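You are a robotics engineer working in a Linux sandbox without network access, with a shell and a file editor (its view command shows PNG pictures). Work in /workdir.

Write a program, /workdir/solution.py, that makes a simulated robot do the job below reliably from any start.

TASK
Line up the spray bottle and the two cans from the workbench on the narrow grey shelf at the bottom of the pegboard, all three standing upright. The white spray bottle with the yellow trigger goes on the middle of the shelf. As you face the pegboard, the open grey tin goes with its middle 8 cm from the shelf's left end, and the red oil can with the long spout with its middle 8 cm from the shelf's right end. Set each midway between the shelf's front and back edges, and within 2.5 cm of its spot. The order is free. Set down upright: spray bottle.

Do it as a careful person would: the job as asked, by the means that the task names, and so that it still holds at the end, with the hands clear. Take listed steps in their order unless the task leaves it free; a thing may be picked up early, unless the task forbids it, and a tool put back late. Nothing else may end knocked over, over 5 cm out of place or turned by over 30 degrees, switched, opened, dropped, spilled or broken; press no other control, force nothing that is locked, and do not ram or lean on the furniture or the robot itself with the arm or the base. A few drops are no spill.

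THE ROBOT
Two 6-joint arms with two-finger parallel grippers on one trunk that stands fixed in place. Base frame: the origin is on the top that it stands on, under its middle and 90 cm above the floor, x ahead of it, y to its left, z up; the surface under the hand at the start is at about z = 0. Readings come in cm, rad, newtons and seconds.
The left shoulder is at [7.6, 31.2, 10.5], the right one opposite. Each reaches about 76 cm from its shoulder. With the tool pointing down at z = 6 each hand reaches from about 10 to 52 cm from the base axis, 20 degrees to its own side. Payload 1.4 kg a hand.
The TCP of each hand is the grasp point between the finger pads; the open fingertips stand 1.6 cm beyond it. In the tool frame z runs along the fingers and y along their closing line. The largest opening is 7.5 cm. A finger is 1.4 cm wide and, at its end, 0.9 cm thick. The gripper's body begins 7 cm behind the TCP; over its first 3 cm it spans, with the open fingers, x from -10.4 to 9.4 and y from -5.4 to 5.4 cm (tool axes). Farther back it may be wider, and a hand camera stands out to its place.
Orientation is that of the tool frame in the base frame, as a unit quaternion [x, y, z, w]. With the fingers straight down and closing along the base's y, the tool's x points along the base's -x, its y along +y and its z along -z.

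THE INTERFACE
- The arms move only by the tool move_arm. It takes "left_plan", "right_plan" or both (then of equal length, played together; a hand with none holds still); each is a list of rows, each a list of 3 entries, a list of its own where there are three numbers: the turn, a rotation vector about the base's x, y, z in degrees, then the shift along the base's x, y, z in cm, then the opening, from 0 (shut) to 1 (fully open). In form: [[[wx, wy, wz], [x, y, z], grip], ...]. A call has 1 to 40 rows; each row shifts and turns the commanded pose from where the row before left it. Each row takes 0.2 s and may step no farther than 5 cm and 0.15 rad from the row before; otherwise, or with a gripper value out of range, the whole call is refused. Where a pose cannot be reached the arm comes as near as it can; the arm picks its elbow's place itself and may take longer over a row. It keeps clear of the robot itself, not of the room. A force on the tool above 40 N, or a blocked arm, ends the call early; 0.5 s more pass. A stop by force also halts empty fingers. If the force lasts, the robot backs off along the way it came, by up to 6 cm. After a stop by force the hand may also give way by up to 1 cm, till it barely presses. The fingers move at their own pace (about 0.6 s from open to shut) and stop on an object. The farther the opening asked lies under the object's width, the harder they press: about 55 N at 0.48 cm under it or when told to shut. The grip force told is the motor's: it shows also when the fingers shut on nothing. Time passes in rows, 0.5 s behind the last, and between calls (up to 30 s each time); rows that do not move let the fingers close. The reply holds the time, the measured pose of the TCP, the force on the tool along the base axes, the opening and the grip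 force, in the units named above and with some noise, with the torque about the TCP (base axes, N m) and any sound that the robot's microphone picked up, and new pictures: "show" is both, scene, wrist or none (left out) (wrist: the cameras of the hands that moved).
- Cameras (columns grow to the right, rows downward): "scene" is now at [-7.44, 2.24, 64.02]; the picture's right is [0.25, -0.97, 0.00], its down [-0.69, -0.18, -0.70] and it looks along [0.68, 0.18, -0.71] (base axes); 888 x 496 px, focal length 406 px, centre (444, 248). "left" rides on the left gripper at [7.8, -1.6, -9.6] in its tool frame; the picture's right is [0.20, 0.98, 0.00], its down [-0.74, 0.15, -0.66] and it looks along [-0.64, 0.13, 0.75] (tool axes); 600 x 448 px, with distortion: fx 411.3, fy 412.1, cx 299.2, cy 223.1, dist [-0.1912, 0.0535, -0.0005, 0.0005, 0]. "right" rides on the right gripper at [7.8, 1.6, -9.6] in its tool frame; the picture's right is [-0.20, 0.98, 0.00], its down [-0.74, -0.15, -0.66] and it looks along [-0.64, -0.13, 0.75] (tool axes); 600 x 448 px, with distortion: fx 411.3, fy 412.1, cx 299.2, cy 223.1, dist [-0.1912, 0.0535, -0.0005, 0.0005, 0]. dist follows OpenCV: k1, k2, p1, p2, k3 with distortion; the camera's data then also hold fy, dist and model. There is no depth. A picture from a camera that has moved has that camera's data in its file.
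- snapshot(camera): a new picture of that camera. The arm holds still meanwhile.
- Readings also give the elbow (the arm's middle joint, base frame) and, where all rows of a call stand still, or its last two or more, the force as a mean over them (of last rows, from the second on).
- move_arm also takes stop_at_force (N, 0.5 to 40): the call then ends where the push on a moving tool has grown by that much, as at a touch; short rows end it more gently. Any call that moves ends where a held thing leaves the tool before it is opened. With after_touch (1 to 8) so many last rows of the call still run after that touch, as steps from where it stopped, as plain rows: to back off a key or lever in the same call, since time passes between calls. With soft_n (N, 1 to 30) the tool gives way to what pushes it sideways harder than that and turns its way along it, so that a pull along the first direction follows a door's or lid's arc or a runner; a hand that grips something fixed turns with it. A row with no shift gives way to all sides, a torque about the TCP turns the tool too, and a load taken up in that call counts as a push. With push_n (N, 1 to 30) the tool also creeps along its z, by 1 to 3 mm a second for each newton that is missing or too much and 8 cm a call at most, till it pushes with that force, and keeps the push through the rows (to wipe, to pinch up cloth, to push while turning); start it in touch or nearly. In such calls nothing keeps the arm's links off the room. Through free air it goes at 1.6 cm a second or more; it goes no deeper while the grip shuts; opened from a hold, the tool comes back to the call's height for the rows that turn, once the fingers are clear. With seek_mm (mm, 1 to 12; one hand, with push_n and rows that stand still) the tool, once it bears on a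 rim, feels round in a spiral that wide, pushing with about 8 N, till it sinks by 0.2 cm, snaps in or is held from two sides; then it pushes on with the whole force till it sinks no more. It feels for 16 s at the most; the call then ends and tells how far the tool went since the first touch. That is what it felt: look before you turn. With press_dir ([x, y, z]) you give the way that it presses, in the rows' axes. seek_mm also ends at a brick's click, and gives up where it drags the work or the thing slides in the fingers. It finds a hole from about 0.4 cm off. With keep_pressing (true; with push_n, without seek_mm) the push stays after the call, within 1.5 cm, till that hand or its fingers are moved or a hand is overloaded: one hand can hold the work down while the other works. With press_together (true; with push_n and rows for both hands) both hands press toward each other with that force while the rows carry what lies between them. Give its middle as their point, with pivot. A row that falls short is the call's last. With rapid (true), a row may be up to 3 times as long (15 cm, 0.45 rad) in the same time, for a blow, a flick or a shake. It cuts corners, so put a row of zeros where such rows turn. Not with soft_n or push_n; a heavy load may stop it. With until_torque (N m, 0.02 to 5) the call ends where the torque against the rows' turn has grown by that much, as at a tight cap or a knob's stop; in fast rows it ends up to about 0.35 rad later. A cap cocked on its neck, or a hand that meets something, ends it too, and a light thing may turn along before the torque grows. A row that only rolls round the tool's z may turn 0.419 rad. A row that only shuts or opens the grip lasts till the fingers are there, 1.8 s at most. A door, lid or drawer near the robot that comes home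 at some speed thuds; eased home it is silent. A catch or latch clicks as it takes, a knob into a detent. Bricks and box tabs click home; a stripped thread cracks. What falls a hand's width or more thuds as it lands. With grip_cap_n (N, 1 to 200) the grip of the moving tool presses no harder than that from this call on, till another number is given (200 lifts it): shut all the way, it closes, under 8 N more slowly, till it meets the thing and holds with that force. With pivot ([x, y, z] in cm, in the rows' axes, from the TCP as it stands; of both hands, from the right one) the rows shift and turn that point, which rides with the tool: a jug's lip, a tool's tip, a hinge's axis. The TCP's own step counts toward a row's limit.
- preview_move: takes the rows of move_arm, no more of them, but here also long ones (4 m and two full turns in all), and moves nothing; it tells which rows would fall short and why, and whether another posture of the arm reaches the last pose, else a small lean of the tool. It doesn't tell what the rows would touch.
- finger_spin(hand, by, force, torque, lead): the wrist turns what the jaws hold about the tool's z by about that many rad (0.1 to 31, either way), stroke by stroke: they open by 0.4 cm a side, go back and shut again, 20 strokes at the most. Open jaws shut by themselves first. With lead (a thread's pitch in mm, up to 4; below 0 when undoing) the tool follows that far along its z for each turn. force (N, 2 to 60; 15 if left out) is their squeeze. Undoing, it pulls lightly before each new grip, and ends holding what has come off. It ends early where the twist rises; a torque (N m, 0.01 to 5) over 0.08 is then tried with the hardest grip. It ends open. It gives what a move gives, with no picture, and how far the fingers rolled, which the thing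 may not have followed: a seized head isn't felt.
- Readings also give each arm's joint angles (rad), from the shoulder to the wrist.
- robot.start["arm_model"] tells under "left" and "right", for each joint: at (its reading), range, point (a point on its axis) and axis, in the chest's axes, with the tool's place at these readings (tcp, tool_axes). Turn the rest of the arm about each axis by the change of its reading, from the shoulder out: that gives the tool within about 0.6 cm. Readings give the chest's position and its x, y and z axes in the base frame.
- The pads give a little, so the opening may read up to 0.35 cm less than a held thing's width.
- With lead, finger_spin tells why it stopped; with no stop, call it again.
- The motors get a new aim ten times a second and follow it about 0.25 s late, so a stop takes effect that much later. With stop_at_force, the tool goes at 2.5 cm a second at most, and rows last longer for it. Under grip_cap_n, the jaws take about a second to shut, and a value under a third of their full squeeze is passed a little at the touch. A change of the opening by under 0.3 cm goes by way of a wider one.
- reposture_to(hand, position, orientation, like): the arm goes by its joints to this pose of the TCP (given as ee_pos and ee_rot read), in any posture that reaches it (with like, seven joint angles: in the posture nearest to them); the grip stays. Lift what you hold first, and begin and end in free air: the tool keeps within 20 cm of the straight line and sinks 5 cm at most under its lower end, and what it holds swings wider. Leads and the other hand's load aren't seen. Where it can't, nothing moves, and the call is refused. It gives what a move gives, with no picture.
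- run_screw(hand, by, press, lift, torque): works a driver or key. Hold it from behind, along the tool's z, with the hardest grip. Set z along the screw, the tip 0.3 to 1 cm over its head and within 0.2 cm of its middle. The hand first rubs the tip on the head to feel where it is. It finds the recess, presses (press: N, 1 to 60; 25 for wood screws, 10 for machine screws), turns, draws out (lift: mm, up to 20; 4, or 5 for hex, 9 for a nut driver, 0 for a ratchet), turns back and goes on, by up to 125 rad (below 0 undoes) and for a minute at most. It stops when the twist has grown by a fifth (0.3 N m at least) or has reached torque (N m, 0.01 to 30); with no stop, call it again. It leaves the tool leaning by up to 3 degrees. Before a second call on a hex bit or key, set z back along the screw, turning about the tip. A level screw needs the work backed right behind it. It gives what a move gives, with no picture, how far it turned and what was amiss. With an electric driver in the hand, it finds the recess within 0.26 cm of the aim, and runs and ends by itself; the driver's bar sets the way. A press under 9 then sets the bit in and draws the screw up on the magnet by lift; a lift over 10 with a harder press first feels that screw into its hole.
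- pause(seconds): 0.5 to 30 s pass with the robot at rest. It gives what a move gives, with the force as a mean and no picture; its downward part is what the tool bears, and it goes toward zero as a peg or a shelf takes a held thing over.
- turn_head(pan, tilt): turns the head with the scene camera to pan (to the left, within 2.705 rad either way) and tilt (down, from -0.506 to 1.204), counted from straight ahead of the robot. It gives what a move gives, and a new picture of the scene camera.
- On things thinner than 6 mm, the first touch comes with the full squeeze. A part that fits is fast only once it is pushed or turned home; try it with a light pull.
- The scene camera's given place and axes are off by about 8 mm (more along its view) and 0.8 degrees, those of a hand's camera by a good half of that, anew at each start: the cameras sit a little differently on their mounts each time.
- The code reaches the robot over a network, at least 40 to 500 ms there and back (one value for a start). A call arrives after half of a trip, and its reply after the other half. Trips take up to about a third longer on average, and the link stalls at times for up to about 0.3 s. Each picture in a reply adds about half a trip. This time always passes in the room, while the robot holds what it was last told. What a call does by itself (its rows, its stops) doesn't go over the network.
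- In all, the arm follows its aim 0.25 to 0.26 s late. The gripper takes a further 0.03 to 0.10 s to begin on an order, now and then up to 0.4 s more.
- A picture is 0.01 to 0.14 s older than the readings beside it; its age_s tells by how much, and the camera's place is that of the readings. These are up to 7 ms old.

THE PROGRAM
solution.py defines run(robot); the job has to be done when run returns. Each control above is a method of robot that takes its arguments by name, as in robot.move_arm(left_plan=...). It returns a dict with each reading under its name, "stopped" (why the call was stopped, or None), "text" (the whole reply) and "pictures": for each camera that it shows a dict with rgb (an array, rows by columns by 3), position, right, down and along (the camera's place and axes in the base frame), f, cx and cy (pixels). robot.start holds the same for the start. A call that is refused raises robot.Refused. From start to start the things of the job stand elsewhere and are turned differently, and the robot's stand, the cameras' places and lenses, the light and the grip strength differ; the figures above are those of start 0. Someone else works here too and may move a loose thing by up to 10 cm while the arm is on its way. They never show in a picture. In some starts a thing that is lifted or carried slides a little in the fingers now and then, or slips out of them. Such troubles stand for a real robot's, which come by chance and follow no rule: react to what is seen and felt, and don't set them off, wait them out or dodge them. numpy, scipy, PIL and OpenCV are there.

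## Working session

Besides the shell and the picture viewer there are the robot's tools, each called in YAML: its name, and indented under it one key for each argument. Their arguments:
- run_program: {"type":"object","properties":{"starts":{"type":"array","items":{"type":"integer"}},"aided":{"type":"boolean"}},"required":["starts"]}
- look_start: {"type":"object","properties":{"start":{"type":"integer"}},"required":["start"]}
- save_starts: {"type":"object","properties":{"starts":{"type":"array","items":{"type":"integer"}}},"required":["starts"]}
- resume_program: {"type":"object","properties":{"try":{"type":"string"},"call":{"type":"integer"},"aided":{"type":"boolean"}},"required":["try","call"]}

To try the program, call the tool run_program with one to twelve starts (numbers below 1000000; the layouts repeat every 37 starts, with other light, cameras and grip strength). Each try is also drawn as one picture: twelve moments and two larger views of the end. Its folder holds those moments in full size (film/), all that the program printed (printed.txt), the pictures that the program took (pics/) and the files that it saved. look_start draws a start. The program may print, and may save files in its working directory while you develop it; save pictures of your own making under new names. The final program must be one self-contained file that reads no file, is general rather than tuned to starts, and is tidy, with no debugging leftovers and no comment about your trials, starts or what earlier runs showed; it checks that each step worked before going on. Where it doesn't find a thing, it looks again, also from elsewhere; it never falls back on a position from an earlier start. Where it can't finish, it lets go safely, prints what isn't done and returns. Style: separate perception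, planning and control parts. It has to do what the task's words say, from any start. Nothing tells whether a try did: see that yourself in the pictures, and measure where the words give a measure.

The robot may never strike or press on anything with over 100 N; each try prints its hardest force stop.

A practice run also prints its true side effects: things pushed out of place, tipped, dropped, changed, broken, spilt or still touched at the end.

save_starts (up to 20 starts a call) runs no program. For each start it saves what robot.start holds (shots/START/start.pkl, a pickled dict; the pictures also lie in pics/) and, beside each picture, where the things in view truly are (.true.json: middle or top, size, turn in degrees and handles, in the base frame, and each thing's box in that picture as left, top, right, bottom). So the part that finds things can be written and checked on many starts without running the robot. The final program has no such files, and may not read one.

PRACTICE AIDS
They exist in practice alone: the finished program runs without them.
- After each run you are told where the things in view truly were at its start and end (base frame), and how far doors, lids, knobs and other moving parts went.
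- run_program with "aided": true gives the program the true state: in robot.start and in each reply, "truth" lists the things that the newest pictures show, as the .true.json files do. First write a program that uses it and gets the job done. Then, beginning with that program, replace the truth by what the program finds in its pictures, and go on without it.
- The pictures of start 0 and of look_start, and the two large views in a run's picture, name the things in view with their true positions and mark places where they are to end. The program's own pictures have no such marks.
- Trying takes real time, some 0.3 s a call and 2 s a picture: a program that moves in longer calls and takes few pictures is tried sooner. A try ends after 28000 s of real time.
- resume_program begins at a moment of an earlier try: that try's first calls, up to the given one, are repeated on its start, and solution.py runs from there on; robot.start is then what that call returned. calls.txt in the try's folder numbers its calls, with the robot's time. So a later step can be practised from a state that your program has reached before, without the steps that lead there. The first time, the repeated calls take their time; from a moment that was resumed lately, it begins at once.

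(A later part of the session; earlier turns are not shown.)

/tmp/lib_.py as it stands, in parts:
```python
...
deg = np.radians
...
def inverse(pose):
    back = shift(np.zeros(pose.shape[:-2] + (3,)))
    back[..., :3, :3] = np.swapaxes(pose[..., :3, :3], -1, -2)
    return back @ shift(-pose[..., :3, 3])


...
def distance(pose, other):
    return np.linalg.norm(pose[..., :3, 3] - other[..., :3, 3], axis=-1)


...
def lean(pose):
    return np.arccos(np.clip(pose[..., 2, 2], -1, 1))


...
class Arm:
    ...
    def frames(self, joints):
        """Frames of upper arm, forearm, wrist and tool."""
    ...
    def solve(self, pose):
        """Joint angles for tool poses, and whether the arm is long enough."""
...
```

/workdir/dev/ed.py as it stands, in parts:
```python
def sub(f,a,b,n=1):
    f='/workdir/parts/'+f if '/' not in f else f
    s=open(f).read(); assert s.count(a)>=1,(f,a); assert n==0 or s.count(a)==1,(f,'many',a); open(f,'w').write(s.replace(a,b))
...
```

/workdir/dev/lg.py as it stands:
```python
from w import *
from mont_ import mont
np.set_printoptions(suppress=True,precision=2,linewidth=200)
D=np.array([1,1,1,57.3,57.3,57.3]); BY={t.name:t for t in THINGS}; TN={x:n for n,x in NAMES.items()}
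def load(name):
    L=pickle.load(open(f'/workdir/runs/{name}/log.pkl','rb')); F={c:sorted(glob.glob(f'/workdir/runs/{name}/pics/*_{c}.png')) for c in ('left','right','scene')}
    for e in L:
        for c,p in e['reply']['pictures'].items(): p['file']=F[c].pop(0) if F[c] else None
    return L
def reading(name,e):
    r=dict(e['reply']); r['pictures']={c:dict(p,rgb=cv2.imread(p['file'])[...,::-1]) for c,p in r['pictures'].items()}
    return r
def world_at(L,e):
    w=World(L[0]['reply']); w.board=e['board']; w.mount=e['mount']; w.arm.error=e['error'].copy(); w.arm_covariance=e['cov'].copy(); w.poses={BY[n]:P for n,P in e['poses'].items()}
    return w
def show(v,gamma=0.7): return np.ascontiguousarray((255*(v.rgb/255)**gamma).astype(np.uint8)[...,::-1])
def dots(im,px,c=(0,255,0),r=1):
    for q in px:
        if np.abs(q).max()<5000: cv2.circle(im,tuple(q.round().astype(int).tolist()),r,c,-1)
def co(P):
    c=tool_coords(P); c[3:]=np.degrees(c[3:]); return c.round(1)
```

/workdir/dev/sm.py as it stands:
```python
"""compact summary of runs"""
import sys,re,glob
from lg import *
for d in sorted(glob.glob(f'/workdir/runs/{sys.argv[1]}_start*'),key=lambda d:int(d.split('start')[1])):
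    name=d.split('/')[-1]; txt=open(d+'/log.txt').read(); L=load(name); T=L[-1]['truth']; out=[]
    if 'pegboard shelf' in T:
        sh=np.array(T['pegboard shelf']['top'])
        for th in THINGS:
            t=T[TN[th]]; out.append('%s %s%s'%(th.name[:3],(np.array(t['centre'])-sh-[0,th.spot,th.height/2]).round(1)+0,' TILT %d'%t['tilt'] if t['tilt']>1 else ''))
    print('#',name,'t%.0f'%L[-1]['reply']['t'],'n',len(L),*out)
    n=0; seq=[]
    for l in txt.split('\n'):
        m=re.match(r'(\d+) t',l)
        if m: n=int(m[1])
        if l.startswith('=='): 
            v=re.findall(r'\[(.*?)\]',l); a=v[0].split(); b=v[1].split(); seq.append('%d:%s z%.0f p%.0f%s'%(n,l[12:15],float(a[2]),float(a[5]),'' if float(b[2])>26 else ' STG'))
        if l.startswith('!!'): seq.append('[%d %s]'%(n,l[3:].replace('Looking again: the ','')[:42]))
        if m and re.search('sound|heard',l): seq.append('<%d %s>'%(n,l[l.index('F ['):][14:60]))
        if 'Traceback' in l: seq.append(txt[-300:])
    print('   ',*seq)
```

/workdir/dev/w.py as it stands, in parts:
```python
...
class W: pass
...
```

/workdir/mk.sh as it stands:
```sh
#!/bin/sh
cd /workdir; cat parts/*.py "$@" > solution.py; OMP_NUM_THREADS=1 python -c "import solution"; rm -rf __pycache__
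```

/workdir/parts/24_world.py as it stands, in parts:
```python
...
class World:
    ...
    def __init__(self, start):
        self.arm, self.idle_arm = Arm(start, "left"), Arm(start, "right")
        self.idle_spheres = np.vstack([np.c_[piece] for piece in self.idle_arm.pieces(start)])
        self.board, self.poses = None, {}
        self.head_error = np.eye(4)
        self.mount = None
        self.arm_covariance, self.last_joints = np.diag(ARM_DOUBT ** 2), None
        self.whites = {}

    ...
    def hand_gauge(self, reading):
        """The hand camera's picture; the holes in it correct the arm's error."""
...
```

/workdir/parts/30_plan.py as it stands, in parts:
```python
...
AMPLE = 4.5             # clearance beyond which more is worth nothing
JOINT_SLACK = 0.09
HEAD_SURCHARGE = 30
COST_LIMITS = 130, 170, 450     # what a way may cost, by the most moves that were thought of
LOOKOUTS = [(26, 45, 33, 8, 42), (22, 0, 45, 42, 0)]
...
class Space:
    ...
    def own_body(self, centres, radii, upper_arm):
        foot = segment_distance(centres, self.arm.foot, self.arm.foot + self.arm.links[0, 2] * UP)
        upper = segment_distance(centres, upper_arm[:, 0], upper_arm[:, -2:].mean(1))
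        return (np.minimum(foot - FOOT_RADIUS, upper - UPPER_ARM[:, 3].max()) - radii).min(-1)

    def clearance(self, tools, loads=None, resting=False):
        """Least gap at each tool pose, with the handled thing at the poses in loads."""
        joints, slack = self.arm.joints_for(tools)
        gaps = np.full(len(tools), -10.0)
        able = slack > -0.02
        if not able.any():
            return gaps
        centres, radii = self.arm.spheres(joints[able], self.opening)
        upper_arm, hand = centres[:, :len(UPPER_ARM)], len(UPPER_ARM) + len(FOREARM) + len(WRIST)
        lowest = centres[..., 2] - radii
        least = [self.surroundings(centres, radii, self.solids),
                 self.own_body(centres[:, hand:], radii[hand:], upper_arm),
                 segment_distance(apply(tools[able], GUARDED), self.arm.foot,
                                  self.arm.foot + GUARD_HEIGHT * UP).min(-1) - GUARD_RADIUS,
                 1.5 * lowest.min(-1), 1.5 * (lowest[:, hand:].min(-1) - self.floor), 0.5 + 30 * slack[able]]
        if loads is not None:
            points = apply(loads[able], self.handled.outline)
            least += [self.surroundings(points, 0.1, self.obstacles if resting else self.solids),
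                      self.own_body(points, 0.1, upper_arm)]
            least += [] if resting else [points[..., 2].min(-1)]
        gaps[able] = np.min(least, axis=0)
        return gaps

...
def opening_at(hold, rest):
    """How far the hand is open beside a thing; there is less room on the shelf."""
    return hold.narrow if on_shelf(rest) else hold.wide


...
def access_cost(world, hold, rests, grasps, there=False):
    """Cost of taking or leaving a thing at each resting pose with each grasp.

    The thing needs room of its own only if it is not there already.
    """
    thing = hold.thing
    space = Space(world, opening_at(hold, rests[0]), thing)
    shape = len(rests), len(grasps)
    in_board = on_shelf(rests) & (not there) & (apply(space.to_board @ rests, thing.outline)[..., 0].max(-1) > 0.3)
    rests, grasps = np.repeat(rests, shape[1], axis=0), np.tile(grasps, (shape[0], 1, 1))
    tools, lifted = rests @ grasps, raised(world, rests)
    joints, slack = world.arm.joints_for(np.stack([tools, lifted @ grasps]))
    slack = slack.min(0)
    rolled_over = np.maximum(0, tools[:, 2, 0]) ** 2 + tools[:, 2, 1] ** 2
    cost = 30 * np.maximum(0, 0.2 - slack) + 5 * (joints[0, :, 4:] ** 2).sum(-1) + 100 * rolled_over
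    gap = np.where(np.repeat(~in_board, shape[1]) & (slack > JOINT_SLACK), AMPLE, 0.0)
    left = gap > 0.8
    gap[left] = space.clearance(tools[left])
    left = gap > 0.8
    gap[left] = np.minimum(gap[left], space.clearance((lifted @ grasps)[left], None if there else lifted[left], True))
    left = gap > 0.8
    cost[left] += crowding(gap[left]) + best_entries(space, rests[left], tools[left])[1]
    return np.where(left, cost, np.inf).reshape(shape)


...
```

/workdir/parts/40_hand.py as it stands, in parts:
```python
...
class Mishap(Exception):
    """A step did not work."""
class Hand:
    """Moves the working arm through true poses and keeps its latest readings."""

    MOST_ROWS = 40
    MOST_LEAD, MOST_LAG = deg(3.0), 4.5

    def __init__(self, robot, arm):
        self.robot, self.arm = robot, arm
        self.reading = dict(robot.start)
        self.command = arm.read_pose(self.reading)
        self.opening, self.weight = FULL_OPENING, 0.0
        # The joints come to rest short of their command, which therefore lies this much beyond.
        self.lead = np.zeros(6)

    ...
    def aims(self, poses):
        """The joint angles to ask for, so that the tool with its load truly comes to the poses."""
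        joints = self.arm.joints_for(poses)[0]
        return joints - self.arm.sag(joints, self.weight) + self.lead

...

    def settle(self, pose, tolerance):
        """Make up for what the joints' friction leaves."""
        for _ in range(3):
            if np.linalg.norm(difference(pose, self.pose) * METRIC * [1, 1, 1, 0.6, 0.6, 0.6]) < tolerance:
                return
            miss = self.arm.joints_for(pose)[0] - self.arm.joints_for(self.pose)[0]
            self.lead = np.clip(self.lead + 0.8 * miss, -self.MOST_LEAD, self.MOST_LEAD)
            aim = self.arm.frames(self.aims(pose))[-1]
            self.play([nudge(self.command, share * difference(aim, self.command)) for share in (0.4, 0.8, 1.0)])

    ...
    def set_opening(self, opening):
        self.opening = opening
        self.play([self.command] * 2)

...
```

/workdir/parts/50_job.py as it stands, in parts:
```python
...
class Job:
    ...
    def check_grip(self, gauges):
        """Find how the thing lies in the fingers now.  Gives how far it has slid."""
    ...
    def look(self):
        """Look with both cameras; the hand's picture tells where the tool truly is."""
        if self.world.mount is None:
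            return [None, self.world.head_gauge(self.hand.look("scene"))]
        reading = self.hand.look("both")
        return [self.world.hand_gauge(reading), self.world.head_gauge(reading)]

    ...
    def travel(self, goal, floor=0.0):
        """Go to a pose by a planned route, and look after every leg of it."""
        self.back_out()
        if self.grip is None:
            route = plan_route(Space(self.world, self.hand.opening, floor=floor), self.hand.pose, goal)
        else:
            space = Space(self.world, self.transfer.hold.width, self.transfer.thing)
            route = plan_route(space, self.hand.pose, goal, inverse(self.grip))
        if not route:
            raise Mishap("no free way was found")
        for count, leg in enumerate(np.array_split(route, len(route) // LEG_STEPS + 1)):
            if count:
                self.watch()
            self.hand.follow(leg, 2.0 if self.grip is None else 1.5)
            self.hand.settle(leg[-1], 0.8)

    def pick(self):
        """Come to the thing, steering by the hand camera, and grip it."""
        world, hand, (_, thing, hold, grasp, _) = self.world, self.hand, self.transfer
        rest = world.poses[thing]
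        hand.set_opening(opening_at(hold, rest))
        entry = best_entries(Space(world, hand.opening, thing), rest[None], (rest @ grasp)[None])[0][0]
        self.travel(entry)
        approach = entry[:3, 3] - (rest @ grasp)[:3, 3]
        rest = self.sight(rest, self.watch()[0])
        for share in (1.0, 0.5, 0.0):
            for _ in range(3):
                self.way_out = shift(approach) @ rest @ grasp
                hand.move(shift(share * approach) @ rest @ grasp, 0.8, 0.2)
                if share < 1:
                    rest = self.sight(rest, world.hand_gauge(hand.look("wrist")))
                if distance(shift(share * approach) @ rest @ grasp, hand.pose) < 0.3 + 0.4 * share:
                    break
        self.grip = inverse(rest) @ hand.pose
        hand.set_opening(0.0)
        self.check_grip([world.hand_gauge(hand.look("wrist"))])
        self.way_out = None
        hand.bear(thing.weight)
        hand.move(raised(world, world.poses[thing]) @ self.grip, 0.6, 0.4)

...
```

```bash
cd /workdir/dev; mkdir -p bak/parts_020; cp ../parts/* bak/parts_020/; cat p1.py; cat w.py; cat ed.py; (time OMP_NUM_THREADS=1 python p1.py > /tmp/p1_before.txt) 2>&1 | tail -3; cut -c1-170 /tmp/p1_before.txt | tail -40
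```

```text
import time; t0=time.time()
from w import *
np.set_printoptions(suppress=True,precision=1,linewidth=200)
def co(P):
    c=tool_coords(P); c[3:]=np.degrees(c[3:]); return c
def pinfo(space,path,load):
    if not path: return 'NO ROUTE'
    T=np.array(path)
    g=space.clearance(T,None if load is None else T@load,load is not None and not standing(T[0]@load))
    return 'n%d %.1f'%(len(path),g.min())
def simulate(w,todo,routes=True):
    home=look_poses(w)[0]; out=[]
    for _ in range(7):
        if not todo: break
        t0=time.time(); p=choose_transfer(w,todo)
        if not p: out.append('   STUCK %s %.0fs'%([t.name for t in todo],time.time()-t0)); break
        t1=time.time(); th=p.thing
        pick=w.poses[th]@p.grasp; op=opening_at(p.hold,w.poses[th]); place=p.target@p.grasp
        s=' %-4s%s h%d %2.0f %.0fs '%(th.name[:3],' ' if on_shelf(p.target) else 'STG' if standing(p.target) else 'LIE',[h is p.hold for h in HOLDS[th]].index(True),p.cost,t1-t0)+str(co(p.grasp).round(1)[[0,2,3,5]])+str(co(pick)[3:].round())+str(co(place).round())
        if routes:
            sp=Space(w,op); ent=best_entries(Space(w,op,th),w.poses[th][None],pick[None])[0][0]; r1=plan_route(sp,home,ent)
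            sp2=Space(w,p.hold.width,th)
            r2=plan_route(sp2,standing_off(w,w.poses[th])@p.grasp,standing_off(w,p.target)@p.grasp,inverse(p.grasp))
            s+=' | '+pinfo(sp,r1,None)+' | '+pinfo(sp2,r2,inverse(p.grasp))
        w.poses[th]=p.target
        if routes:
            op=opening_at(p.hold,p.target); cur=best_entries(Space(w,op,th),p.target[None],place[None])[0][0]; up=plan_rise(Space(w,op),cur,BOTTLE.height)
            sp3=Space(w,op,floor=0 if up is None else BOTTLE.height); s+=' | '+('' if up else 'NORISE ')+pinfo(sp3,plan_route(sp3,up[-1] if up else cur,home),None)+' %.0fs'%(time.time()-t1)
        out.append(s)
        if on_shelf(p.target): todo.remove(th)
    return out
if __name__=='__main__':
  print('import %.1f'%(time.time()-t0),[[len(h.grasps) for h in HOLDS[t]] for t in THINGS],[[h.width.round(1) for h in HOLDS[t]] for t in THINGS])
  for i in (map(int,sys.argv[1:]) if sys.argv[1:] else range(37)):
    w,s=true_world(i); out=simulate(w,list(THINGS),False)
    print(i,*[l for l in out if 'spr' in l or 'STUCK' in l or 'STG' in l],sep='\n  ' if len(out)>3 else ' ')
import pickle,sys,time,json,glob
import numpy as np
src=''.join(open(f).read() for f in sorted(glob.glob('/workdir/parts/[123]*.py')))
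import os
with open('/tmp/lib_%d'%os.getpid(),'w') as _f: _f.write(src)
os.replace('/tmp/lib_%d'%os.getpid(),'/tmp/lib_.py'); sys.path.insert(0,'/tmp'); sys.dont_write_bytecode=True
from lib_ import *
import lib_
NAMES={'nut tin':TIN,'degreaser spray bottle':BOTTLE,'oil can':OIL_CAN}
def truth(i):
    T={}
    for c in ['left','right','scene']:
        for t in json.load(open(f'/workdir/shots/{i}/pics/000_{c}.true.json'))['things']: T[t['name']]=t
    if 'pegboard shelf' not in T:
        s=T['bench scale']['centre']; T['pegboard shelf']={'top':[s[0]+5.4,s[1]+67,25.8]}
    return T
def true_pose(th,t):
    P=shift([t['centre'][0],t['centre'][1],t['foot_top_z'][0]])@turn(2,deg(t['yaw']))
    return P@shift([0.8,0,0]) if th is BOTTLE else P
def start(i): return pickle.load(open(f'/workdir/shots/{i}/start.pkl','rb'))
class W: pass
def true_world(i):
    s=start(i); T=truth(i); w=W(); w.arm=Arm(s,'left'); r=Arm(s,'right')
    c,rad=r.spheres(r.read_joints(s),7.5); w.idle_spheres=np.c_[c,rad]
    t=T['pegboard shelf']['top']; w.board=shift([t[0]+5,t[1],0])
    w.poses={th:true_pose(th,T[n]) for n,th in NAMES.items()}
    return w,s
def sub(f,a,b,n=1):
    f='/workdir/parts/'+f if '/' not in f else f
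    s=open(f).read(); assert s.count(a)>=1,(f,a); assert n==0 or s.count(a)==1,(f,'many',a); open(f,'w').write(s.replace(a,b))
def between(f,a,b,new):
    f='/workdir/parts/'+f if '/' not in f else f
    s=open(f).read(); i=s.index(a); j=s.index(b,i) if b else len(s); open(f,'w').write(s[:i]+new+s[j:])
real	0m14.203s
user	0m13.568s
sys	0m0.565s
9  spr   h0 44 0s [-0.8 21.  -0.  -0. ][-0.  0. -0.][ 47.  22.  47. -15.   0.  -0.]
10  spr   h0 44 0s [-0.8 21.  -0.  10. ][-0.  0. 10.][47. 27. 47. -0.  0. 10.]
11  spr   h0 43 0s [-0.8 21.  -0.  -0. ][-0.  0. -0.][52. 37. 47. -0.  0. -0.]
12  spr   h0 42 0s [-0.8 21.  -0.  -0. ][-0.  0. -0.][52. 37. 47. -0.  0. -0.]
13  spr   h0 44 0s [-0.8 21.  -0.  -0. ][-0.  0. -0.][47. 42. 47. 15.  0. -0.]
14  spr   h0 43 0s [-0.8 21.  -0.  -0. ][-0.  0. -0.][47. 42. 47. 15.  0. -0.]
15  spr   h0 48 0s [-0.8 21.  -0.  -0. ][-1.  0. -0.][52. 37. 47. -0.  0. -0.]
16  spr   h0 60 0s [-0.8 21.  -0.  -0. ][-0.  0. -0.][52. 27. 47. -0.  0. -0.]
17  spr   h0 44 0s [-0.8 21.  -0.  10. ][-0.  0. 10.][47. 27. 47. -0.  0. 10.]
18  spr   h0 43 0s [-0.8 21.  -0.  -0. ][-0.  0. -0.][52. 27. 47. -0.  0. -0.]
19  spr   h0 44 0s [-0.8 21.  -0.  -0. ][-0.  0. -0.][ 52.  22.  47. -15.   0.  -0.]
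20  spr   h0 44 0s [-0.8 21.  -0.  -0. ][-0.  0. -0.][52. 27. 47. -0.  0. -0.]
21  spr   h0 43 0s [ -0.8  21.   -0.  -10. ][ -0.   0. -10.][ 52.  37.  47.  -0.   0. -10.]
22
   spr STG h2 96 1s [ -2.   20.9  -0.  -10. ][ -0.   0. -10.][ 37.  12.  21. -30.   0. -10.]
   spr   h0 42 0s [-0.8 21.  -0.  -0. ][-30.   0.  -0.][47. 27. 47. -0.  0. -0.]
23  spr   h0 42 0s [-0.8 21.  -0.  -0. ][-0.  0. -0.][52. 37. 47. -0.  0. -0.]
24  spr   h0 43 0s [-0.8 21.  -0.  -0. ][-0.  0. -0.][52. 27. 47. -0.  0. -0.]
25  spr   h0 44 0s [-0.8 21.  -0.  -0. ][-0.  0. -0.][52. 27. 47. -0.  0. -0.]
26  spr   h0 47 0s [ -0.8  21.   -0.  -10. ][ -0.   0. -10.][ 47.  42.  47.  15.   0. -10.]
27  spr   h0 43 0s [-0.8 21.  -0.  10. ][-0.  0. 10.][47. 32. 47. -0.  0. 10.]
28
   spr STG h0 103 1s [ 0.4 21.  -0.  45. ][-0.  0. 45.][ 32.  14.  21. -30.   0.  45.]
   spr   h0 41 0s [-0.8 21.  -0.  -0. ][-30.   0.  -0.][ 47.  22.  47. -15.   0.  -0.]
29
   spr STG h2 97 1s [ -2.   20.9  -0.  -10. ][ -0.   0. -10.][ 38.   8.  21. -30.   0. -10.]
   spr   h0 41 0s [-0.8 21.  -0.  -0. ][-30.   0.  -0.][52. 27. 47. -0.  0. -0.]
30  spr   h0 46 0s [-0.8 21.  -0.  10. ][-0.  0. 10.][47. 32. 47. -0.  0. 10.]
31  spr   h0 43 0s [-0.8 21.  -0.  -0. ][-0.  0. -0.][52. 37. 47. -0.  0. -0.]
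32
   spr STG h2 94 1s [ -2.   20.9  -0.  -10. ][ -0.   0. -10.][ 38.   8.  21. -30.   0. -10.]
   spr   h0 41 0s [-0.8 21.  -0.  -0. ][-30.   0.  -0.][52. 27. 47. -0.  0. -0.]
33
   spr STG h2 107 0s [ -3.2  20.8  -0.  -10. ][ -0.   0. -10.][ 36.  12.  21. -30.   0. -10.]
   spr   h0 43 0s [-0.8 21.  -0.  -0. ][-30.   0.  -0.][ 47.  22.  47. -15.   0.  -0.]
34
   spr STG h0 82 1s [-0.8 21.  -0.  45. ][-0.  0. 45.][33. 41. 21. 30.  0. 45.]
   spr   h0 42 0s [-0.8 21.  -0.  -0. ][30.  0. -0.][52. 37. 47. -0.  0. -0.]
35  spr   h0 54 0s [ -0.8  21.   -0.  -10. ][ -0.   0. -10.][ 52.  27.  47.  -0.   0. -10.]
36  spr   h0 45 0s [-0.8 21.  -0.  10. ][-0.  0. 10.][47. 32. 47. -0.  0. 10.]
```

```bash
cd /workdir/dev; cat > /tmp/e.py <<'E'
from ed import *
sub('30_plan.py',"""                 self.own_body(centres[:, hand:], radii[hand:], upper_arm),""","""                 self.own_body(centres[:, hand:], radii[hand:] + BODY_MARGIN, upper_arm),""")
sub('30_plan.py',"""JOINT_SLACK = 0.09
""","""JOINT_SLACK = 0.09
BODY_MARGIN = 1.2       # the robot keeps its hand this much farther from itself than from touching
""")
sub('30_plan.py',"""    gap = np.where(np.repeat(~in_board""","""    for tried in world.vain_grasps:
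        cost += 20 * ((distance(tools, tried) < 2) & (lean(inverse(tried) @ tools) < deg(12)))
    gap = np.where(np.repeat(~in_board""")
sub('24_world.py',"""        self.board, self.poses = None, {}
""","""        self.board, self.poses = None, {}
        self.vain_grasps = []       # tool poses at which the hand did not get hold of a thing
""")
sub('50_job.py',"""        hand.set_opening(opening_at(hold, rest))
        entry""","""        world.vain_grasps.append(rest @ grasp)
        hand.set_opening(opening_at(hold, rest))
        entry""")
sub('50_job.py',"""                    break
        self.grip = inverse(rest) @ hand.pose
        hand.set_opening(0.0)
        self.check_grip([world.hand_gauge(hand.look("wrist"))])
""","""                    break
        if distance(rest @ grasp, hand.pose) > 0.8:
            raise Mishap(f"the hand does not get to the {thing.name}")
        self.grip = inverse(rest) @ hand.pose
        hand.set_opening(0.0)
        self.check_grip([world.hand_gauge(hand.look("wrist"))])
        world.vain_grasps.clear()
""")
sub('50_job.py',"""            self.hand.settle(leg[-1], 0.8)
""","""            self.hand.trim_command()
            self.hand.settle(leg[-1], 0.8)
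""")
sub('40_hand.py',"""    MOST_LEAD, MOST_LAG = deg(3.0), 4.5
""","""    FRICTION, MOST_LEAD, MOST_LAG = deg(1.5), deg(3.0), 4.5
""")
sub('40_hand.py',"""    def settle(self""","""    def trim_command(self):
        \"\"\"Correct the reckoned command: in free air it lies no farther off than friction explains.\"\"\"
        rest = self.aims(self.pose) - self.lead
        lag = np.clip(self.arm.solve(self.command)[0] - rest, -self.FRICTION, self.FRICTION)
        self.command = self.arm.frames(rest + lag)[-1]

    def settle(self""")
sub('/workdir/dev/w.py',"w=W(); ","w=W(); w.vain_grasps=[]; ")
E
PYTHONPATH=.:$PYTHONPATH python /tmp/e.py; OMP_NUM_THREADS=1 python p1.py > /tmp/p1_after.txt; diff <(sed 's/ [0-9]s / /' /tmp/p1_before.txt) <(sed 's/ [0-9]s / /' /tmp/p1_after.txt); cat p5.py
```

```text
1c1
< import 1.1 [[960], [61, 52, 44], [575]] [[np.float64(1.0)], [np.float64(3.0), np.float64(3.2), np.float64(2.3)], [np.float64(0.9)]]
---
> import 1.0 [[960], [61, 52, 44], [575]] [[np.float64(1.0)], [np.float64(3.0), np.float64(3.2), np.float64(2.3)], [np.float64(0.9)]]
from p1 import *
rng=np.random.default_rng(int(sys.argv[2])); th=THINGS[int(sys.argv[1])]; N=int(sys.argv[3]); routes=len(sys.argv)>4
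for k in range(N):
    i=rng.integers(37); w,s=true_world(i)
    for t in THINGS: w.poses[t]=shelf_spot(w,t)
    while True:
        j=rng.integers(len(th.lying)); yaw=rng.uniform(-180,180); xy=[rng.uniform(-36,-8),rng.uniform(-30,9),0]
        P=w.board@shift(xy)@turn(2,deg(yaw))@th.lying[j]; pts=apply(P,th.outline)
        if np.linalg.norm((pts-w.arm.foot)[:,:2],axis=1).min()>7 and apply(inverse(w.board),pts)[:,0].max()<1: break
    w.poses[th]=P; m=apply(P,th.middle)[0]; b=np.degrees(np.arctan2(m[1]-30,m[0]-6))
    print('#',i,'stance',j,'mid',m[:2].round(),'r %.0f'%np.hypot(m[1]-30,m[0]-6),'rel yaw %.0f'%np.degrees(wrap(deg(yaw-b))),*simulate(w,[th],routes),sep='\n' if 0 else ' ')
```

```bash
cd /workdir; ./mk.sh dev/spy.py
```

```text
(no output)
```

run_program:
  starts: [33,35,36,29,32,5,22,28]
  aided: true

```text
start 33: the program ran to its end; ended at 426 s after 199 calls; force stops 0; side effects: none; picture: runs/021_start33/film.png
truly, at the start (base frame, cm): degreaser spray bottle middle [44.5, 12.8, 11.2], turned 0.0 degrees; pegboard shelf top [47.7, 22.0, 25.8], turned -90.0 degrees; nut tin middle [24.3, 21.3, 3.0], turned -90.0 degrees; oil can middle [42.1, -6.9, 9.4], turned -107.0 degrees; clogged sanding disc middle [25.0, -29.5, 0.1], turned -60.0 degrees; bench scale middle [42.3, -45.0, 0.9], turned -90.0 degrees; bench scale tare button middle [33.7, -50.5, 1.9], slid to -0.0 (shut 0.0, open 0.2); degreaser spray bottle trigger middle [41.4, 12.8, 18.0], turned to -0.0 degrees (shut 0.0, open 20.0); rubber stamp middle [21.8, -68.0, 3.9], turned -90.0 degrees; blue backing pad middle [42.3, -42.0, 55.0], turned 30.0 degrees
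truly, at the end (base frame, cm): degreaser spray bottle middle [47.3, 21.9, 37.0], turned 0.0 degrees; pegboard shelf top [47.7, 22.0, 25.8], turned -90.0 degrees; nut tin middle [47.7, 38.1, 28.8], turned -107.0 degrees; oil can middle [47.8, 5.7, 35.2], turned -56.0 degrees; clogged sanding disc middle [25.0, -29.5, 0.1], turned -60.0 degrees; bench scale middle [42.3, -45.0, 0.9], turned -90.0 degrees; bench scale tare button middle [33.7, -50.5, 1.9], slid to -0.0 (shut 0.0, open 0.2); degreaser spray bottle trigger middle [44.2, 22.0, 43.8], turned to -0.0 degrees (shut 0.0, open 20.0); masking tape middle [50.2, 53.8, 61.8], turned 79.0 degrees
truly, parts that move: bench scale tare button slides from 0 (shut) to 2 (open) mm: -0 at the start, -0 to -0 on the way, -0 at the end; degreaser spray bottle trigger turns from 0 (shut) to 20 (open) degrees: -0 at the start, -0 to -0 on the way, -0 at the end; socket switch turns from -7 (shut) to 7 (open) degrees: -7 at the start, -7 to -7 on the way, -7 at the end; second socket switch turns from -7 (shut) to 7 (open) degrees: 7 at the start, 7 to 7 on the way, 7 at the end; ink pad lid turns from 0 (shut) to 180 (open) degrees: 180 at the start, 180 to 180 on the way, 180 at the end
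Looking again: the grey tin is not where it was thought to be.

start 35: the program ran to its end; ended at 346 s after 163 calls; force stops 0; side effects: none; picture: runs/021_start35/film.png
truly, at the start (base frame, cm): degreaser spray bottle middle [47.4, 15.3, 11.2], turned 0.0 degrees; pegboard shelf top [52.7, 27.0, 25.8], turned -90.0 degrees; nut tin middle [49.6, 26.5, 3.0], turned -174.0 degrees; oil can middle [48.5, -2.7, 9.4], turned -96.0 degrees; clogged sanding disc middle [30.0, -24.5, 0.1], turned -60.0 degrees; bench scale middle [47.3, -40.0, 0.9], turned -90.0 degrees; bench scale tare button middle [38.7, -45.5, 1.9], slid to -0.0 (shut 0.0, open 0.2); degreaser spray bottle trigger middle [44.3, 15.3, 18.0], turned to -0.0 degrees (shut 0.0, open 20.0); socket switch middle [58.4, -45.5, 18.7], turned to -7.0 degrees (shut -7.0, open 7.0)
truly, at the end (base frame, cm): degreaser spray bottle middle [52.2, 26.8, 37.0], turned 0.0 degrees; pegboard shelf top [52.7, 27.0, 25.8], turned -90.0 degrees; nut tin middle [52.7, 43.0, 28.8], turned -166.0 degrees; oil can middle [53.1, 11.0, 35.2], turned -53.0 degrees; clogged sanding disc middle [30.0, -24.5, 0.1], turned -60.0 degrees; bench scale middle [47.3, -40.0, 0.9], turned -90.0 degrees; bench scale tare button middle [38.7, -45.5, 1.9], slid to -0.0 (shut 0.0, open 0.2); socket switch middle [58.4, -45.5, 18.7], turned to -7.0 degrees (shut -7.0, open 7.0); degreaser spray bottle trigger middle [49.2, 26.8, 43.8], turned to -0.0 degrees (shut 0.0, open 20.0); blue backing pad middle [47.3, -37.0, 55.0], turned 30.0 degrees; masking tape middle [55.2, 58.8, 61.8], turned 79.0 degrees
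truly, parts that move: bench scale tare button slides from 0 (shut) to 2 (open) mm: -0 at the start, -0 to -0 on the way, -0 at the end; degreaser spray bottle trigger turns from 0 (shut) to 20 (open) degrees: -0 at the start, -0 to -0 on the way, -0 at the end; socket switch turns from -7 (shut) to 7 (open) degrees: -7 at the start, -7 to -7 on the way, -7 at the end; second socket switch turns from -7 (shut) to 7 (open) degrees: 7 at the start, 7 to 7 on the way, 7 at the end

start 36: the program ran to its end; ended at 351 s after 150 calls; force stops 0; side effects: none; picture: runs/021_start36/film.png
truly, at the start (base frame, cm): degreaser spray bottle middle [31.9, 15.6, 11.2], turned 0.0 degrees; pegboard shelf top [47.7, 32.0, 25.8], turned -90.0 degrees; nut tin middle [28.5, 40.7, 3.0], turned -177.0 degrees; oil can middle [45.3, 11.8, 9.4], turned 95.0 degrees; bench scale middle [42.3, -35.0, 0.9], turned -90.0 degrees; clogged sanding disc middle [25.0, -19.5, 0.1], turned -60.0 degrees; bench scale tare button middle [33.7, -40.5, 1.9], slid to -0.0 (shut 0.0, open 0.2); degreaser spray bottle trigger middle [28.8, 15.6, 18.0], turned to -0.0 degrees (shut 0.0, open 20.0); ink pad lid middle [31.6, -53.9, 0.2], turned to 180.0 degrees (shut 0.0, open 180.0); blue backing pad middle [42.3, -32.0, 55.0], turned 30.0 degrees
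truly, at the end (base frame, cm): degreaser spray bottle middle [46.4, 31.8, 37.0], turned -1.0 degrees; nut tin middle [47.9, 47.8, 28.8], turned -164.0 degrees; oil can middle [47.9, 16.3, 35.2], turned 90.0 degrees; bench scale middle [42.3, -35.0, 0.9], turned -90.0 degrees; clogged sanding disc middle [25.0, -19.5, 0.1], turned -60.0 degrees; bench scale tare button middle [33.7, -40.5, 1.9], slid to -0.0 (shut 0.0, open 0.2); degreaser spray bottle trigger middle [43.4, 31.8, 43.8], turned to -0.0 degrees (shut 0.0, open 20.0); masking tape middle [50.2, 63.8, 61.8], turned 79.0 degrees
truly, parts that move: bench scale tare button slides from 0 (shut) to 2 (open) mm: -0 at the start, -0 to -0 on the way, -0 at the end; degreaser spray bottle trigger turns from 0 (shut) to 20 (open) degrees: -0 at the start, -0 to -0 on the way, -0 at the end; ink pad lid turns from 0 (shut) to 180 (open) degrees: 180 at the start, 180 to 180 on the way, 180 at the end

start 29: the program ran to its end; ended at 416 s after 206 calls; force stops 0; side effects: none; picture: runs/021_start29/film.png
truly, at the start (base frame, cm): degreaser spray bottle middle [48.5, 8.7, 11.2], turned 0.0 degrees; pegboard shelf top [52.7, 27.0, 25.8], turned -90.0 degrees; nut tin middle [41.3, 32.5, 3.0], turned 1.0 degrees; oil can middle [33.9, -8.0, 9.4], turned -83.0 degrees; clogged sanding disc middle [30.0, -24.5, 0.1], turned -60.0 degrees; bench scale middle [47.3, -40.0, 0.9], turned -90.0 degrees; bench scale tare button middle [38.7, -45.5, 1.9], slid to -0.0 (shut 0.0, open 0.2); socket switch middle [58.4, -45.5, 18.7], turned to -7.0 degrees (shut -7.0, open 7.0); degreaser spray bottle trigger middle [45.4, 8.7, 18.0], turned to -0.0 degrees (shut 0.0, open 20.0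); rubber stamp middle [26.8, -63.0, 3.9], turned -90.0 degrees; ink pad middle [36.6, -66.0, 0.7], turned 0.0 degrees; blue backing pad middle [47.3, -37.0, 55.0], turned 30.0 degrees
truly, at the end (base frame, cm): degreaser spray bottle middle [52.0, 26.7, 37.0], turned 0.0 degrees; pegboard shelf top [52.7, 27.0, 25.8], turned -90.0 degrees; nut tin middle [52.8, 42.9, 28.8], turned 14.0 degrees; oil can middle [52.6, 11.0, 35.2], turned -15.0 degrees; clogged sanding disc middle [30.0, -24.5, 0.1], turned -60.0 degrees; bench scale middle [47.3, -40.0, 0.9], turned -90.0 degrees; bench scale tare button middle [38.7, -45.5, 1.9], slid to -0.0 (shut 0.0, open 0.2); socket switch middle [58.4, -45.5, 18.7], turned to -7.0 degrees (shut -7.0, open 7.0); degreaser spray bottle trigger middle [48.9, 26.7, 43.8], turned to -0.0 degrees (shut 0.0, open 20.0); blue backing pad middle [47.3, -37.0, 55.0], turned 30.0 degrees; masking tape middle [55.2, 58.8, 61.8], turned 79.0 degrees
truly, parts that move: bench scale tare button slides from 0 (shut) to 2 (open) mm: -0 at the start, -0 to -0 on the way, -0 at the end; socket switch turns from -7 (shut) to 7 (open) degrees: -7 at the start, -7 to -7 on the way, -7 at the end; degreaser spray bottle trigger turns from 0 (shut) to 20 (open) degrees: -0 at the start, -0 to -0 on the way, -0 at the end; second socket switch turns from -7 (shut) to 7 (open) degrees: 7 at the start, 7 to 7 on the way, 7 at the end

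start 32: the program ran to its end; ended at 498 s after 210 calls; force stops 0; side effects: none; picture: runs/021_start32/film.png
truly, at the start (base frame, cm): degreaser spray bottle middle [48.2, 9.2, 11.2], turned 0.0 degrees; pegboard shelf top [52.7, 27.0, 25.8], turned -90.0 degrees; nut tin middle [33.3, 24.2, 3.0], turned 8.0 degrees; oil can middle [41.2, -6.2, 9.4], turned -84.0 degrees; clogged sanding disc middle [30.0, -24.5, 0.1], turned -60.0 degrees; bench scale middle [47.3, -40.0, 0.9], turned -90.0 degrees; bench scale tare button middle [38.7, -45.5, 1.9], slid to -0.0 (shut 0.0, open 0.2); socket switch middle [58.4, -45.5, 18.7], turned to -7.0 degrees (shut -7.0, open 7.0); degreaser spray bottle trigger middle [45.1, 9.2, 18.0], turned to -0.0 degrees (shut 0.0, open 20.0); blue backing pad middle [47.3, -37.0, 55.0], turned 30.0 degrees
truly, at the end (base frame, cm): degreaser spray bottle middle [52.0, 27.2, 37.0], turned -1.0 degrees; pegboard shelf top [52.7, 27.0, 25.8], turned -90.0 degrees; nut tin middle [52.5, 43.0, 28.8], turned 63.0 degrees; oil can middle [52.7, 10.9, 35.2], turned -47.0 degrees; clogged sanding disc middle [30.0, -24.5, 0.1], turned -60.0 degrees; bench scale middle [47.3, -40.0, 0.9], turned -90.0 degrees; bench scale tare button middle [38.7, -45.5, 1.9], slid to -0.0 (shut 0.0, open 0.2); socket switch middle [58.4, -45.5, 18.7], turned to -7.0 degrees (shut -7.0, open 7.0); degreaser spray bottle trigger middle [49.0, 27.2, 43.8], turned to -0.0 degrees (shut 0.0, open 20.0); masking tape middle [55.2, 58.8, 61.8], turned 79.0 degrees
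truly, parts that move: bench scale tare button slides from 0 (shut) to 2 (open) mm: -0 at the start, -0 to -0 on the way, -0 at the end; socket switch turns from -7 (shut) to 7 (open) degrees: -7 at the start, -7 to -7 on the way, -7 at the end; degreaser spray bottle trigger turns from 0 (shut) to 20 (open) degrees: -0 at the start, -0 to -0 on the way, -0 at the end; second socket switch turns from -7 (shut) to 7 (open) degrees: 7 at the start, 7 to 7 on the way, 7 at the end

start 5: the program ran to its end; ended at 295 s after 123 calls; force stops 0; side effects: none; picture: runs/021_start5/film.png
truly, at the start (base frame, cm): degreaser spray bottle middle [50.5, 12.5, 11.2], turned 0.0 degrees; pegboard shelf top [52.7, 22.0, 25.8], turned -90.0 degrees; nut tin middle [36.0, 28.8, 3.0], turned 85.0 degrees; oil can middle [51.6, 1.0, 9.4], turned 17.0 degrees; clogged sanding disc middle [30.0, -29.5, 0.1], turned -60.0 degrees; bench scale middle [47.3, -45.0, 0.9], turned -90.0 degrees; degreaser spray bottle trigger middle [47.4, 12.5, 18.0], turned to -0.0 degrees (shut 0.0, open 20.0); ink pad lid middle [36.6, -63.9, 0.2], turned to 180.0 degrees (shut 0.0, open 180.0); blue backing pad middle [47.3, -42.0, 55.0], turned 30.0 degrees; ink pad middle [36.6, -71.0, 0.7], turned 0.0 degrees
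truly, at the end (base frame, cm): degreaser spray bottle middle [50.5, 12.5, 11.2], turned 0.0 degrees; pegboard shelf top [52.7, 22.0, 25.8], turned -90.0 degrees; nut tin middle [53.1, 38.1, 28.8], turned 92.0 degrees; oil can middle [53.0, 6.1, 35.2], turned 44.0 degrees; clogged sanding disc middle [30.0, -29.5, 0.1], turned -60.0 degrees; bench scale middle [47.3, -45.0, 0.9], turned -90.0 degrees; degreaser spray bottle trigger middle [47.4, 12.5, 18.0], turned to -0.0 degrees (shut 0.0, open 20.0); masking tape middle [55.2, 53.8, 61.8], turned 79.0 degrees
truly, parts that move: degreaser spray bottle trigger turns from 0 (shut) to 20 (open) degrees: -0 at the start, -0 to -0 on the way, -0 at the end; ink pad lid turns from 0 (shut) to 180 (open) degrees: 180 at the start, 180 to 180 on the way, 180 at the end
Looking again: what is left is out of sight or out of reach.
Looking again: what is left is out of sight or out of reach.
Looking again: what is left is out of sight or out of reach.
Looking again: what is left is out of sight or out of reach.
Looking again: what is left is out of sight or out of reach.
Looking again: what is left is out of sight or out of reach.
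Looking again: what is left is out of sight or out of reach.
Looking again: what is left is out of sight or out of reach.
Looking again: what is left is out of sight or out of reach.
Looking again: what is left is out of sight or out of reach.
Looking again: what is left is out of sight or out of reach.
Looking again: what is left is out of sight or out of reach.
Looking again: what is left is out of sight or out of reach.
Looking again: what is left is out of sight or out of reach.
Not done: the spray bottle does not stand on its spot.

start 22: the program ran to its end; ended at 450 s after 199 calls; force stops 0; side effects: none; picture: runs/021_start22/film.png
truly, at the start (base frame, cm): degreaser spray bottle middle [43.2, 14.3, 11.2], turned 0.0 degrees; pegboard shelf top [47.7, 27.0, 25.8], turned -90.0 degrees; nut tin middle [26.1, 29.4, 3.0], turned 7.0 degrees; oil can middle [36.5, -5.3, 9.4], turned 101.0 degrees; clogged sanding disc middle [25.0, -24.5, 0.1], turned -60.0 degrees; bench scale middle [42.3, -40.0, 0.9], turned -90.0 degrees; degreaser spray bottle trigger middle [40.1, 14.3, 18.0], turned to -0.0 degrees (shut 0.0, open 20.0); ink pad lid middle [31.6, -58.9, 0.2], turned to 180.0 degrees (shut 0.0, open 180.0)
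truly, at the end (base frame, cm): degreaser spray bottle middle [47.1, 27.0, 37.0], turned 0.0 degrees; pegboard shelf top [47.7, 27.0, 25.8], turned -90.0 degrees; nut tin middle [47.8, 43.0, 28.8], turned 60.0 degrees; oil can middle [47.8, 11.2, 35.2], turned 152.0 degrees; clogged sanding disc middle [25.0, -24.5, 0.1], turned -60.0 degrees; bench scale middle [42.3, -40.0, 0.9], turned -90.0 degrees; degreaser spray bottle trigger middle [44.1, 27.0, 43.8], turned to -0.0 degrees (shut 0.0, open 20.0); masking tape middle [50.2, 58.8, 61.8], turned 79.0 degrees
truly, parts that move: degreaser spray bottle trigger turns from 0 (shut) to 20 (open) degrees: -0 at the start, -0 to -0 on the way, -0 at the end; ink pad lid turns from 0 (shut) to 180 (open) degrees: 180 at the start, 180 to 180 on the way, 180 at the end; second socket switch turns from -7 (shut) to 7 (open) degrees: 7 at the start, 7 to 7 on the way, 7 at the end; socket switch turns from -7 (shut) to 7 (open) degrees: -7 at the start, -7 to -7 on the way, -7 at the end

start 28: the program ran to its end; ended at 440 s after 213 calls; force stops 0; side effects: none; picture: runs/021_start28/film.png
truly, at the start (base frame, cm): degreaser spray bottle middle [19.7, 15.0, 11.2], turned 0.0 degrees; pegboard shelf top [47.7, 22.0, 25.8], turned -90.0 degrees; nut tin middle [26.1, 27.7, 3.0], turned 172.0 degrees; oil can middle [24.8, -7.1, 9.4], turned 15.0 degrees; clogged sanding disc middle [25.0, -29.5, 0.1], turned -60.0 degrees; bench scale middle [42.3, -45.0, 0.9], turned -90.0 degrees; bench scale tare button middle [33.7, -50.5, 1.9], slid to -0.0 (shut 0.0, open 0.2); degreaser spray bottle trigger middle [16.6, 15.0, 18.0], turned to -0.0 degrees (shut 0.0, open 20.0); ink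 pad lid middle [31.6, -63.9, 0.2], turned to 180.0 degrees (shut 0.0, open 180.0)
truly, at the end (base frame, cm): degreaser spray bottle middle [47.1, 22.3, 37.0], turned -15.0 degrees; pegboard shelf top [47.7, 22.0, 25.8], turned -90.0 degrees; nut tin middle [48.0, 38.1, 28.8], turned 143.0 degrees; oil can middle [48.0, 6.1, 35.2], turned 66.0 degrees; clogged sanding disc middle [25.0, -29.5, 0.1], turned -60.0 degrees; bench scale middle [42.3, -45.0, 0.9], turned -90.0 degrees; bench scale tare button middle [33.7, -50.5, 1.9], slid to -0.0 (shut 0.0, open 0.2); degreaser spray bottle trigger middle [44.2, 23.1, 43.8], turned to -0.0 degrees (shut 0.0, open 20.0); masking tape middle [50.2, 53.8, 61.8], turned 79.0 degrees
truly, parts that move: bench scale tare button slides from 0 (shut) to 2 (open) mm: -0 at the start, -0 to -0 on the way, -0 at the end; degreaser spray bottle trigger turns from 0 (shut) to 20 (open) degrees: -0 at the start, -0 to -0 on the way, -0 at the end; ink pad lid turns from 0 (shut) to 180 (open) degrees: 180 at the start, 180 to 180 on the way, 180 at the end; socket switch turns from -7 (shut) to 7 (open) degrees: -7 at the start, -7 to -7 on the way, -7 at the end; second socket switch turns from -7 (shut) to 7 (open) degrees: 7 at the start, 7 to 7 on the way, 7 at the end
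Looking again: a move ended early (stopped in row 11 (left hand): the held thing left the tool; the commanded pose is now the measured one).
Looking again: the grey tin is not in the fingers.
Looking again: the grey tin is not where it was thought to be.
```

```bash
cd /workdir/dev; head -20 /tmp/p1_after.txt | cut -c1-150; OMP_NUM_THREADS=1 python sm.py 021; grep -v "hand_gauge" ../runs/021_start5/log.txt | tail -22 | cut -c1-200
```

```text
import 1.0 [[960], [61, 52, 44], [575]] [[np.float64(1.0)], [np.float64(3.0), np.float64(3.2), np.float64(2.3)], [np.float64(0.9)]]
0  spr   h0 43 0s [-0.8 21.  -0.  10. ][ 5.  0. 10.][47. 27. 47. -0.  0. 10.]
1  spr   h0 45 0s [-0.8 21.  -0.  10. ][-0.  0. 10.][47. 32. 47. -0.  0. 10.]
2  spr   h0 45 0s [-0.8 21.  -0.  -0. ][-0.  0. -0.][52. 27. 47. -0.  0. -0.]
3
   spr STG h0 92 1s [-0.8 21.  -0.  45. ][-0.  0. 45.][ 31.  14.  21. -30.   0.  45.]
   spr   h0 41 0s [-0.8 21.  -0.  -0. ][-30.   0.  -0.][ 47.  22.  47. -15.   0.  -0.]
4  spr   h0 43 0s [-0.8 21.  -0.  -0. ][-0.  0. -0.][52. 27. 47. -0.  0. -0.]
5
   spr STG h2 123 0s [ -3.2  20.8  -0.  -10. ][ -0.   0. -10.][ 41.  12.  21. -30.   0. -10.]
   spr   h0 43 0s [ -0.8  21.   -0.  -10. ][-30.   0. -10.][ 52.  22.  47.  -0.   0. -10.]
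6
   spr STG h0 93 1s [-0.8 21.  -0.  45. ][-0.  0. 45.][ 31.  16.  21. -30.   0.  45.]
   spr   h0 41 0s [-0.8 21.  -0.  10. ][-30.   0.  10.][47. 32. 47. -0.  0. 10.]
7  spr   h0 45 0s [-0.8 21.  -0.  -0. ][ 1.  0. -0.][52. 37. 47. -0.  0. -0.]
8  spr   h0 44 0s [-0.8 21.  -0.  -0. ][-0.  0. -0.][ 47.  22.  47. -15.   0.  -0.]
9  spr   h0 44 0s [-0.8 21.  -0.  -0. ][-0.  0. -0.][ 47.  22.  47. -15.   0.  -0.]
10  spr   h0 44 0s [-0.8 21.  -0.  10. ][-0.  0. 10.][47. 27. 47. -0.  0. 10.]
11  spr   h0 43 0s [-0.8 21.  -0.  -0. ][-0.  0. -0.][52. 37. 47. -0.  0. -0.]
12  spr   h0 42 0s [-0.8 21.  -0.  -0. ][-0.  0. -0.][52. 37. 47. -0.  0. -0.]
# 021_start5 t295 n 124 gre [0.4 0.1 0. ] spr [ -2.2  -9.5 -25.7] oil [0.3 0.1 0.1]
    7:gre z5 p36 46:oil z10 p10 [95 Looking again: what is left is out of sigh] [97 Looking again: what is left is out of sigh] [99 Looking again: what is left is out of sigh] [101 Looking again: what is left is out of sigh] [103 Looking again: what is left is out of sigh] [105 Looking again: what is left is out of sigh] [107 Looking again: what is left is out of sigh] [109 Looking again: what is left is out of sigh] [111 Looking again: what is left is out of sigh] [113 Looking again: what is left is out of sigh] [115 Looking again: what is left is out of sigh] [117 Looking again: what is left is out of sigh] [119 Looking again: what is left is out of sigh] [121 Looking again: what is left is out of sigh] [123 Not done: the spray bottle does not stand ]
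# 021_start22 t449 n 200 gre [0.1 0.  0. ] spr [-0.6  0.   0.1] oil [0.1 0.2 0.1]
    7:gre z5 p36 50:oil z10 p10 100:spr z21 p-10 STG 150:spr z21 p-10
# 021_start28 t440 n 214 gre [0.3 0.1 0. ] spr [-0.6  0.3  0.1] oil [0.3 0.1 0.1]
    5:gre z5 p36 [24 Looking again: a move ended early (stopped] [25 grey tin is not in the fingers.] [28 grey tin is not where it was thought to be] 32:gre z5 p36 74:oil z10 p10 126:spr z21 p45 STG 163:spr z21 p-0
# 021_start29 t416 n 207 gre [ 0.1 -0.1  0. ] spr [-0.7 -0.3  0.1] oil [-0.1  0.   0.1]
    7:gre z5 p33 55:oil z10 p15 104:spr z21 p-10 STG 145:spr z21 p-0
# 021_start32 t497 n 211 gre [-0.2  0.   0. ] spr [-0.7  0.2  0.1] oil [ 0.  -0.1  0.1]
    7:gre z5 p33 52:oil z10 p10 103:spr z21 p-10 STG 154:spr z21 p-0
# 021_start33 t426 n 200 gre [0.  0.1 0. ] spr [-0.4 -0.1  0.1] oil [ 0.1 -0.3  0.1]
    5:gre z5 p36 [14 grey tin is not where it was thought to be] 22:gre z5 p36 64:oil z10 p10 112:spr z21 p-10 STG 152:spr z21 p-10
# 021_start35 t346 n 164 gre [0. 0. 0.] spr [-0.5 -0.2  0.1] oil [0.4 0.  0.1]
    7:gre z5 p33 54:oil z10 p10 107:spr z21 p-10
# 021_start36 t351 n 151 gre [ 0.2 -0.2  0. ] spr [-1.3 -0.2  0.1] oil [0.2 0.3 0.1]
    7:gre z5 p36 47:oil z10 p10 103:spr z21 p-0
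!! Looking again: what is left is out of sight or out of reach.
110 t262 advance/survey/travel rows 3  [24.4 48.4 33.  12.7 -0.3 41.8] w 3.16 lead [0. 0. 0. 0. 0. 0.] F [-0.  1.  1.] 
111 t264 advance/survey/look rows 1 both [24.4 48.4 33.  12.7 -0.3 41.8] w 3.16 lead [0. 0. 0. 0. 0. 0.] F [-0. -0.  1.] 
!! Looking again: what is left is out of sight or out of reach.
112 t268 advance/survey/travel rows 3  [24.4 48.4 33.  12.7 -0.4 41.8] w 3.16 lead [0. 0. 0. 0. 0. 0.] F [-1. -0.  0.] 
113 t269 advance/survey/look rows 1 both [24.4 48.4 33.  12.7 -0.4 41.8] w 3.16 lead [0. 0. 0. 0. 0. 0.] F [0. 1. 1.] 
!! Looking again: what is left is out of sight or out of reach.
114 t273 advance/survey/travel rows 3  [24.4 48.4 33.  12.7 -0.4 41.8] w 3.16 lead [0. 0. 0. 0. 0. 0.] F [-0.  1. -0.] 
115 t274 advance/survey/look rows 1 both [24.4 48.4 33.  12.7 -0.4 41.8] w 3.16 lead [0. 0. 0. 0. 0. 0.] F [ 0.  1. -0.] 
!! Looking again: what is left is out of sight or out of reach.
116 t278 advance/survey/travel rows 3  [24.4 48.4 33.  12.7 -0.4 41.8] w 3.16 lead [0. 0. 0. 0. 0. 0.] F [-1.  1. -1.] 
117 t279 advance/survey/look rows 1 both [24.4 48.4 33.  12.7 -0.4 41.8] w 3.16 lead [0. 0. 0. 0. 0. 0.] F [-0.  0. -0.] 
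!! Looking again: what is left is out of sight or out of reach.
118 t283 advance/survey/travel rows 3  [24.4 48.4 33.  12.7 -0.4 41.8] w 3.16 lead [0. 0. 0. 0. 0. 0.] F [0. 0. 0.] 
119 t284 advance/survey/look rows 1 both [24.4 48.4 33.  12.7 -0.4 41.8] w 3.16 lead [0. 0. 0. 0. 0. 0.] F [0. 0. 0.] 
!! Looking again: what is left is out of sight or out of reach.
120 t289 advance/survey/travel rows 3  [24.4 48.4 33.  12.7 -0.4 41.8] w 3.16 lead [0. 0. 0. 0. 0. 0.] F [0. 0. 0.] 
121 t290 advance/survey/look rows 1 both [24.4 48.4 33.  12.7 -0.4 41.8] w 3.16 lead [0. 0. 0. 0. 0. 0.] F [-1.  0. -0.] 
!! Looking again: what is left is out of sight or out of reach.
122 t294 wind_up/survey/travel rows 3  [24.4 48.4 33.  12.7 -0.3 41.8] w 3.16 lead [0. 0. 0. 0. 0. 0.] F [-0. -0. -0.] 
123 t295 wind_up/survey/look rows 1 both [24.4 48.4 33.  12.7 -0.3 41.8] w 3.16 lead [0. 0. 0. 0. 0. 0.] F [0. 0. 0.] 
!! Not done: the spray bottle does not stand on its spot.
```

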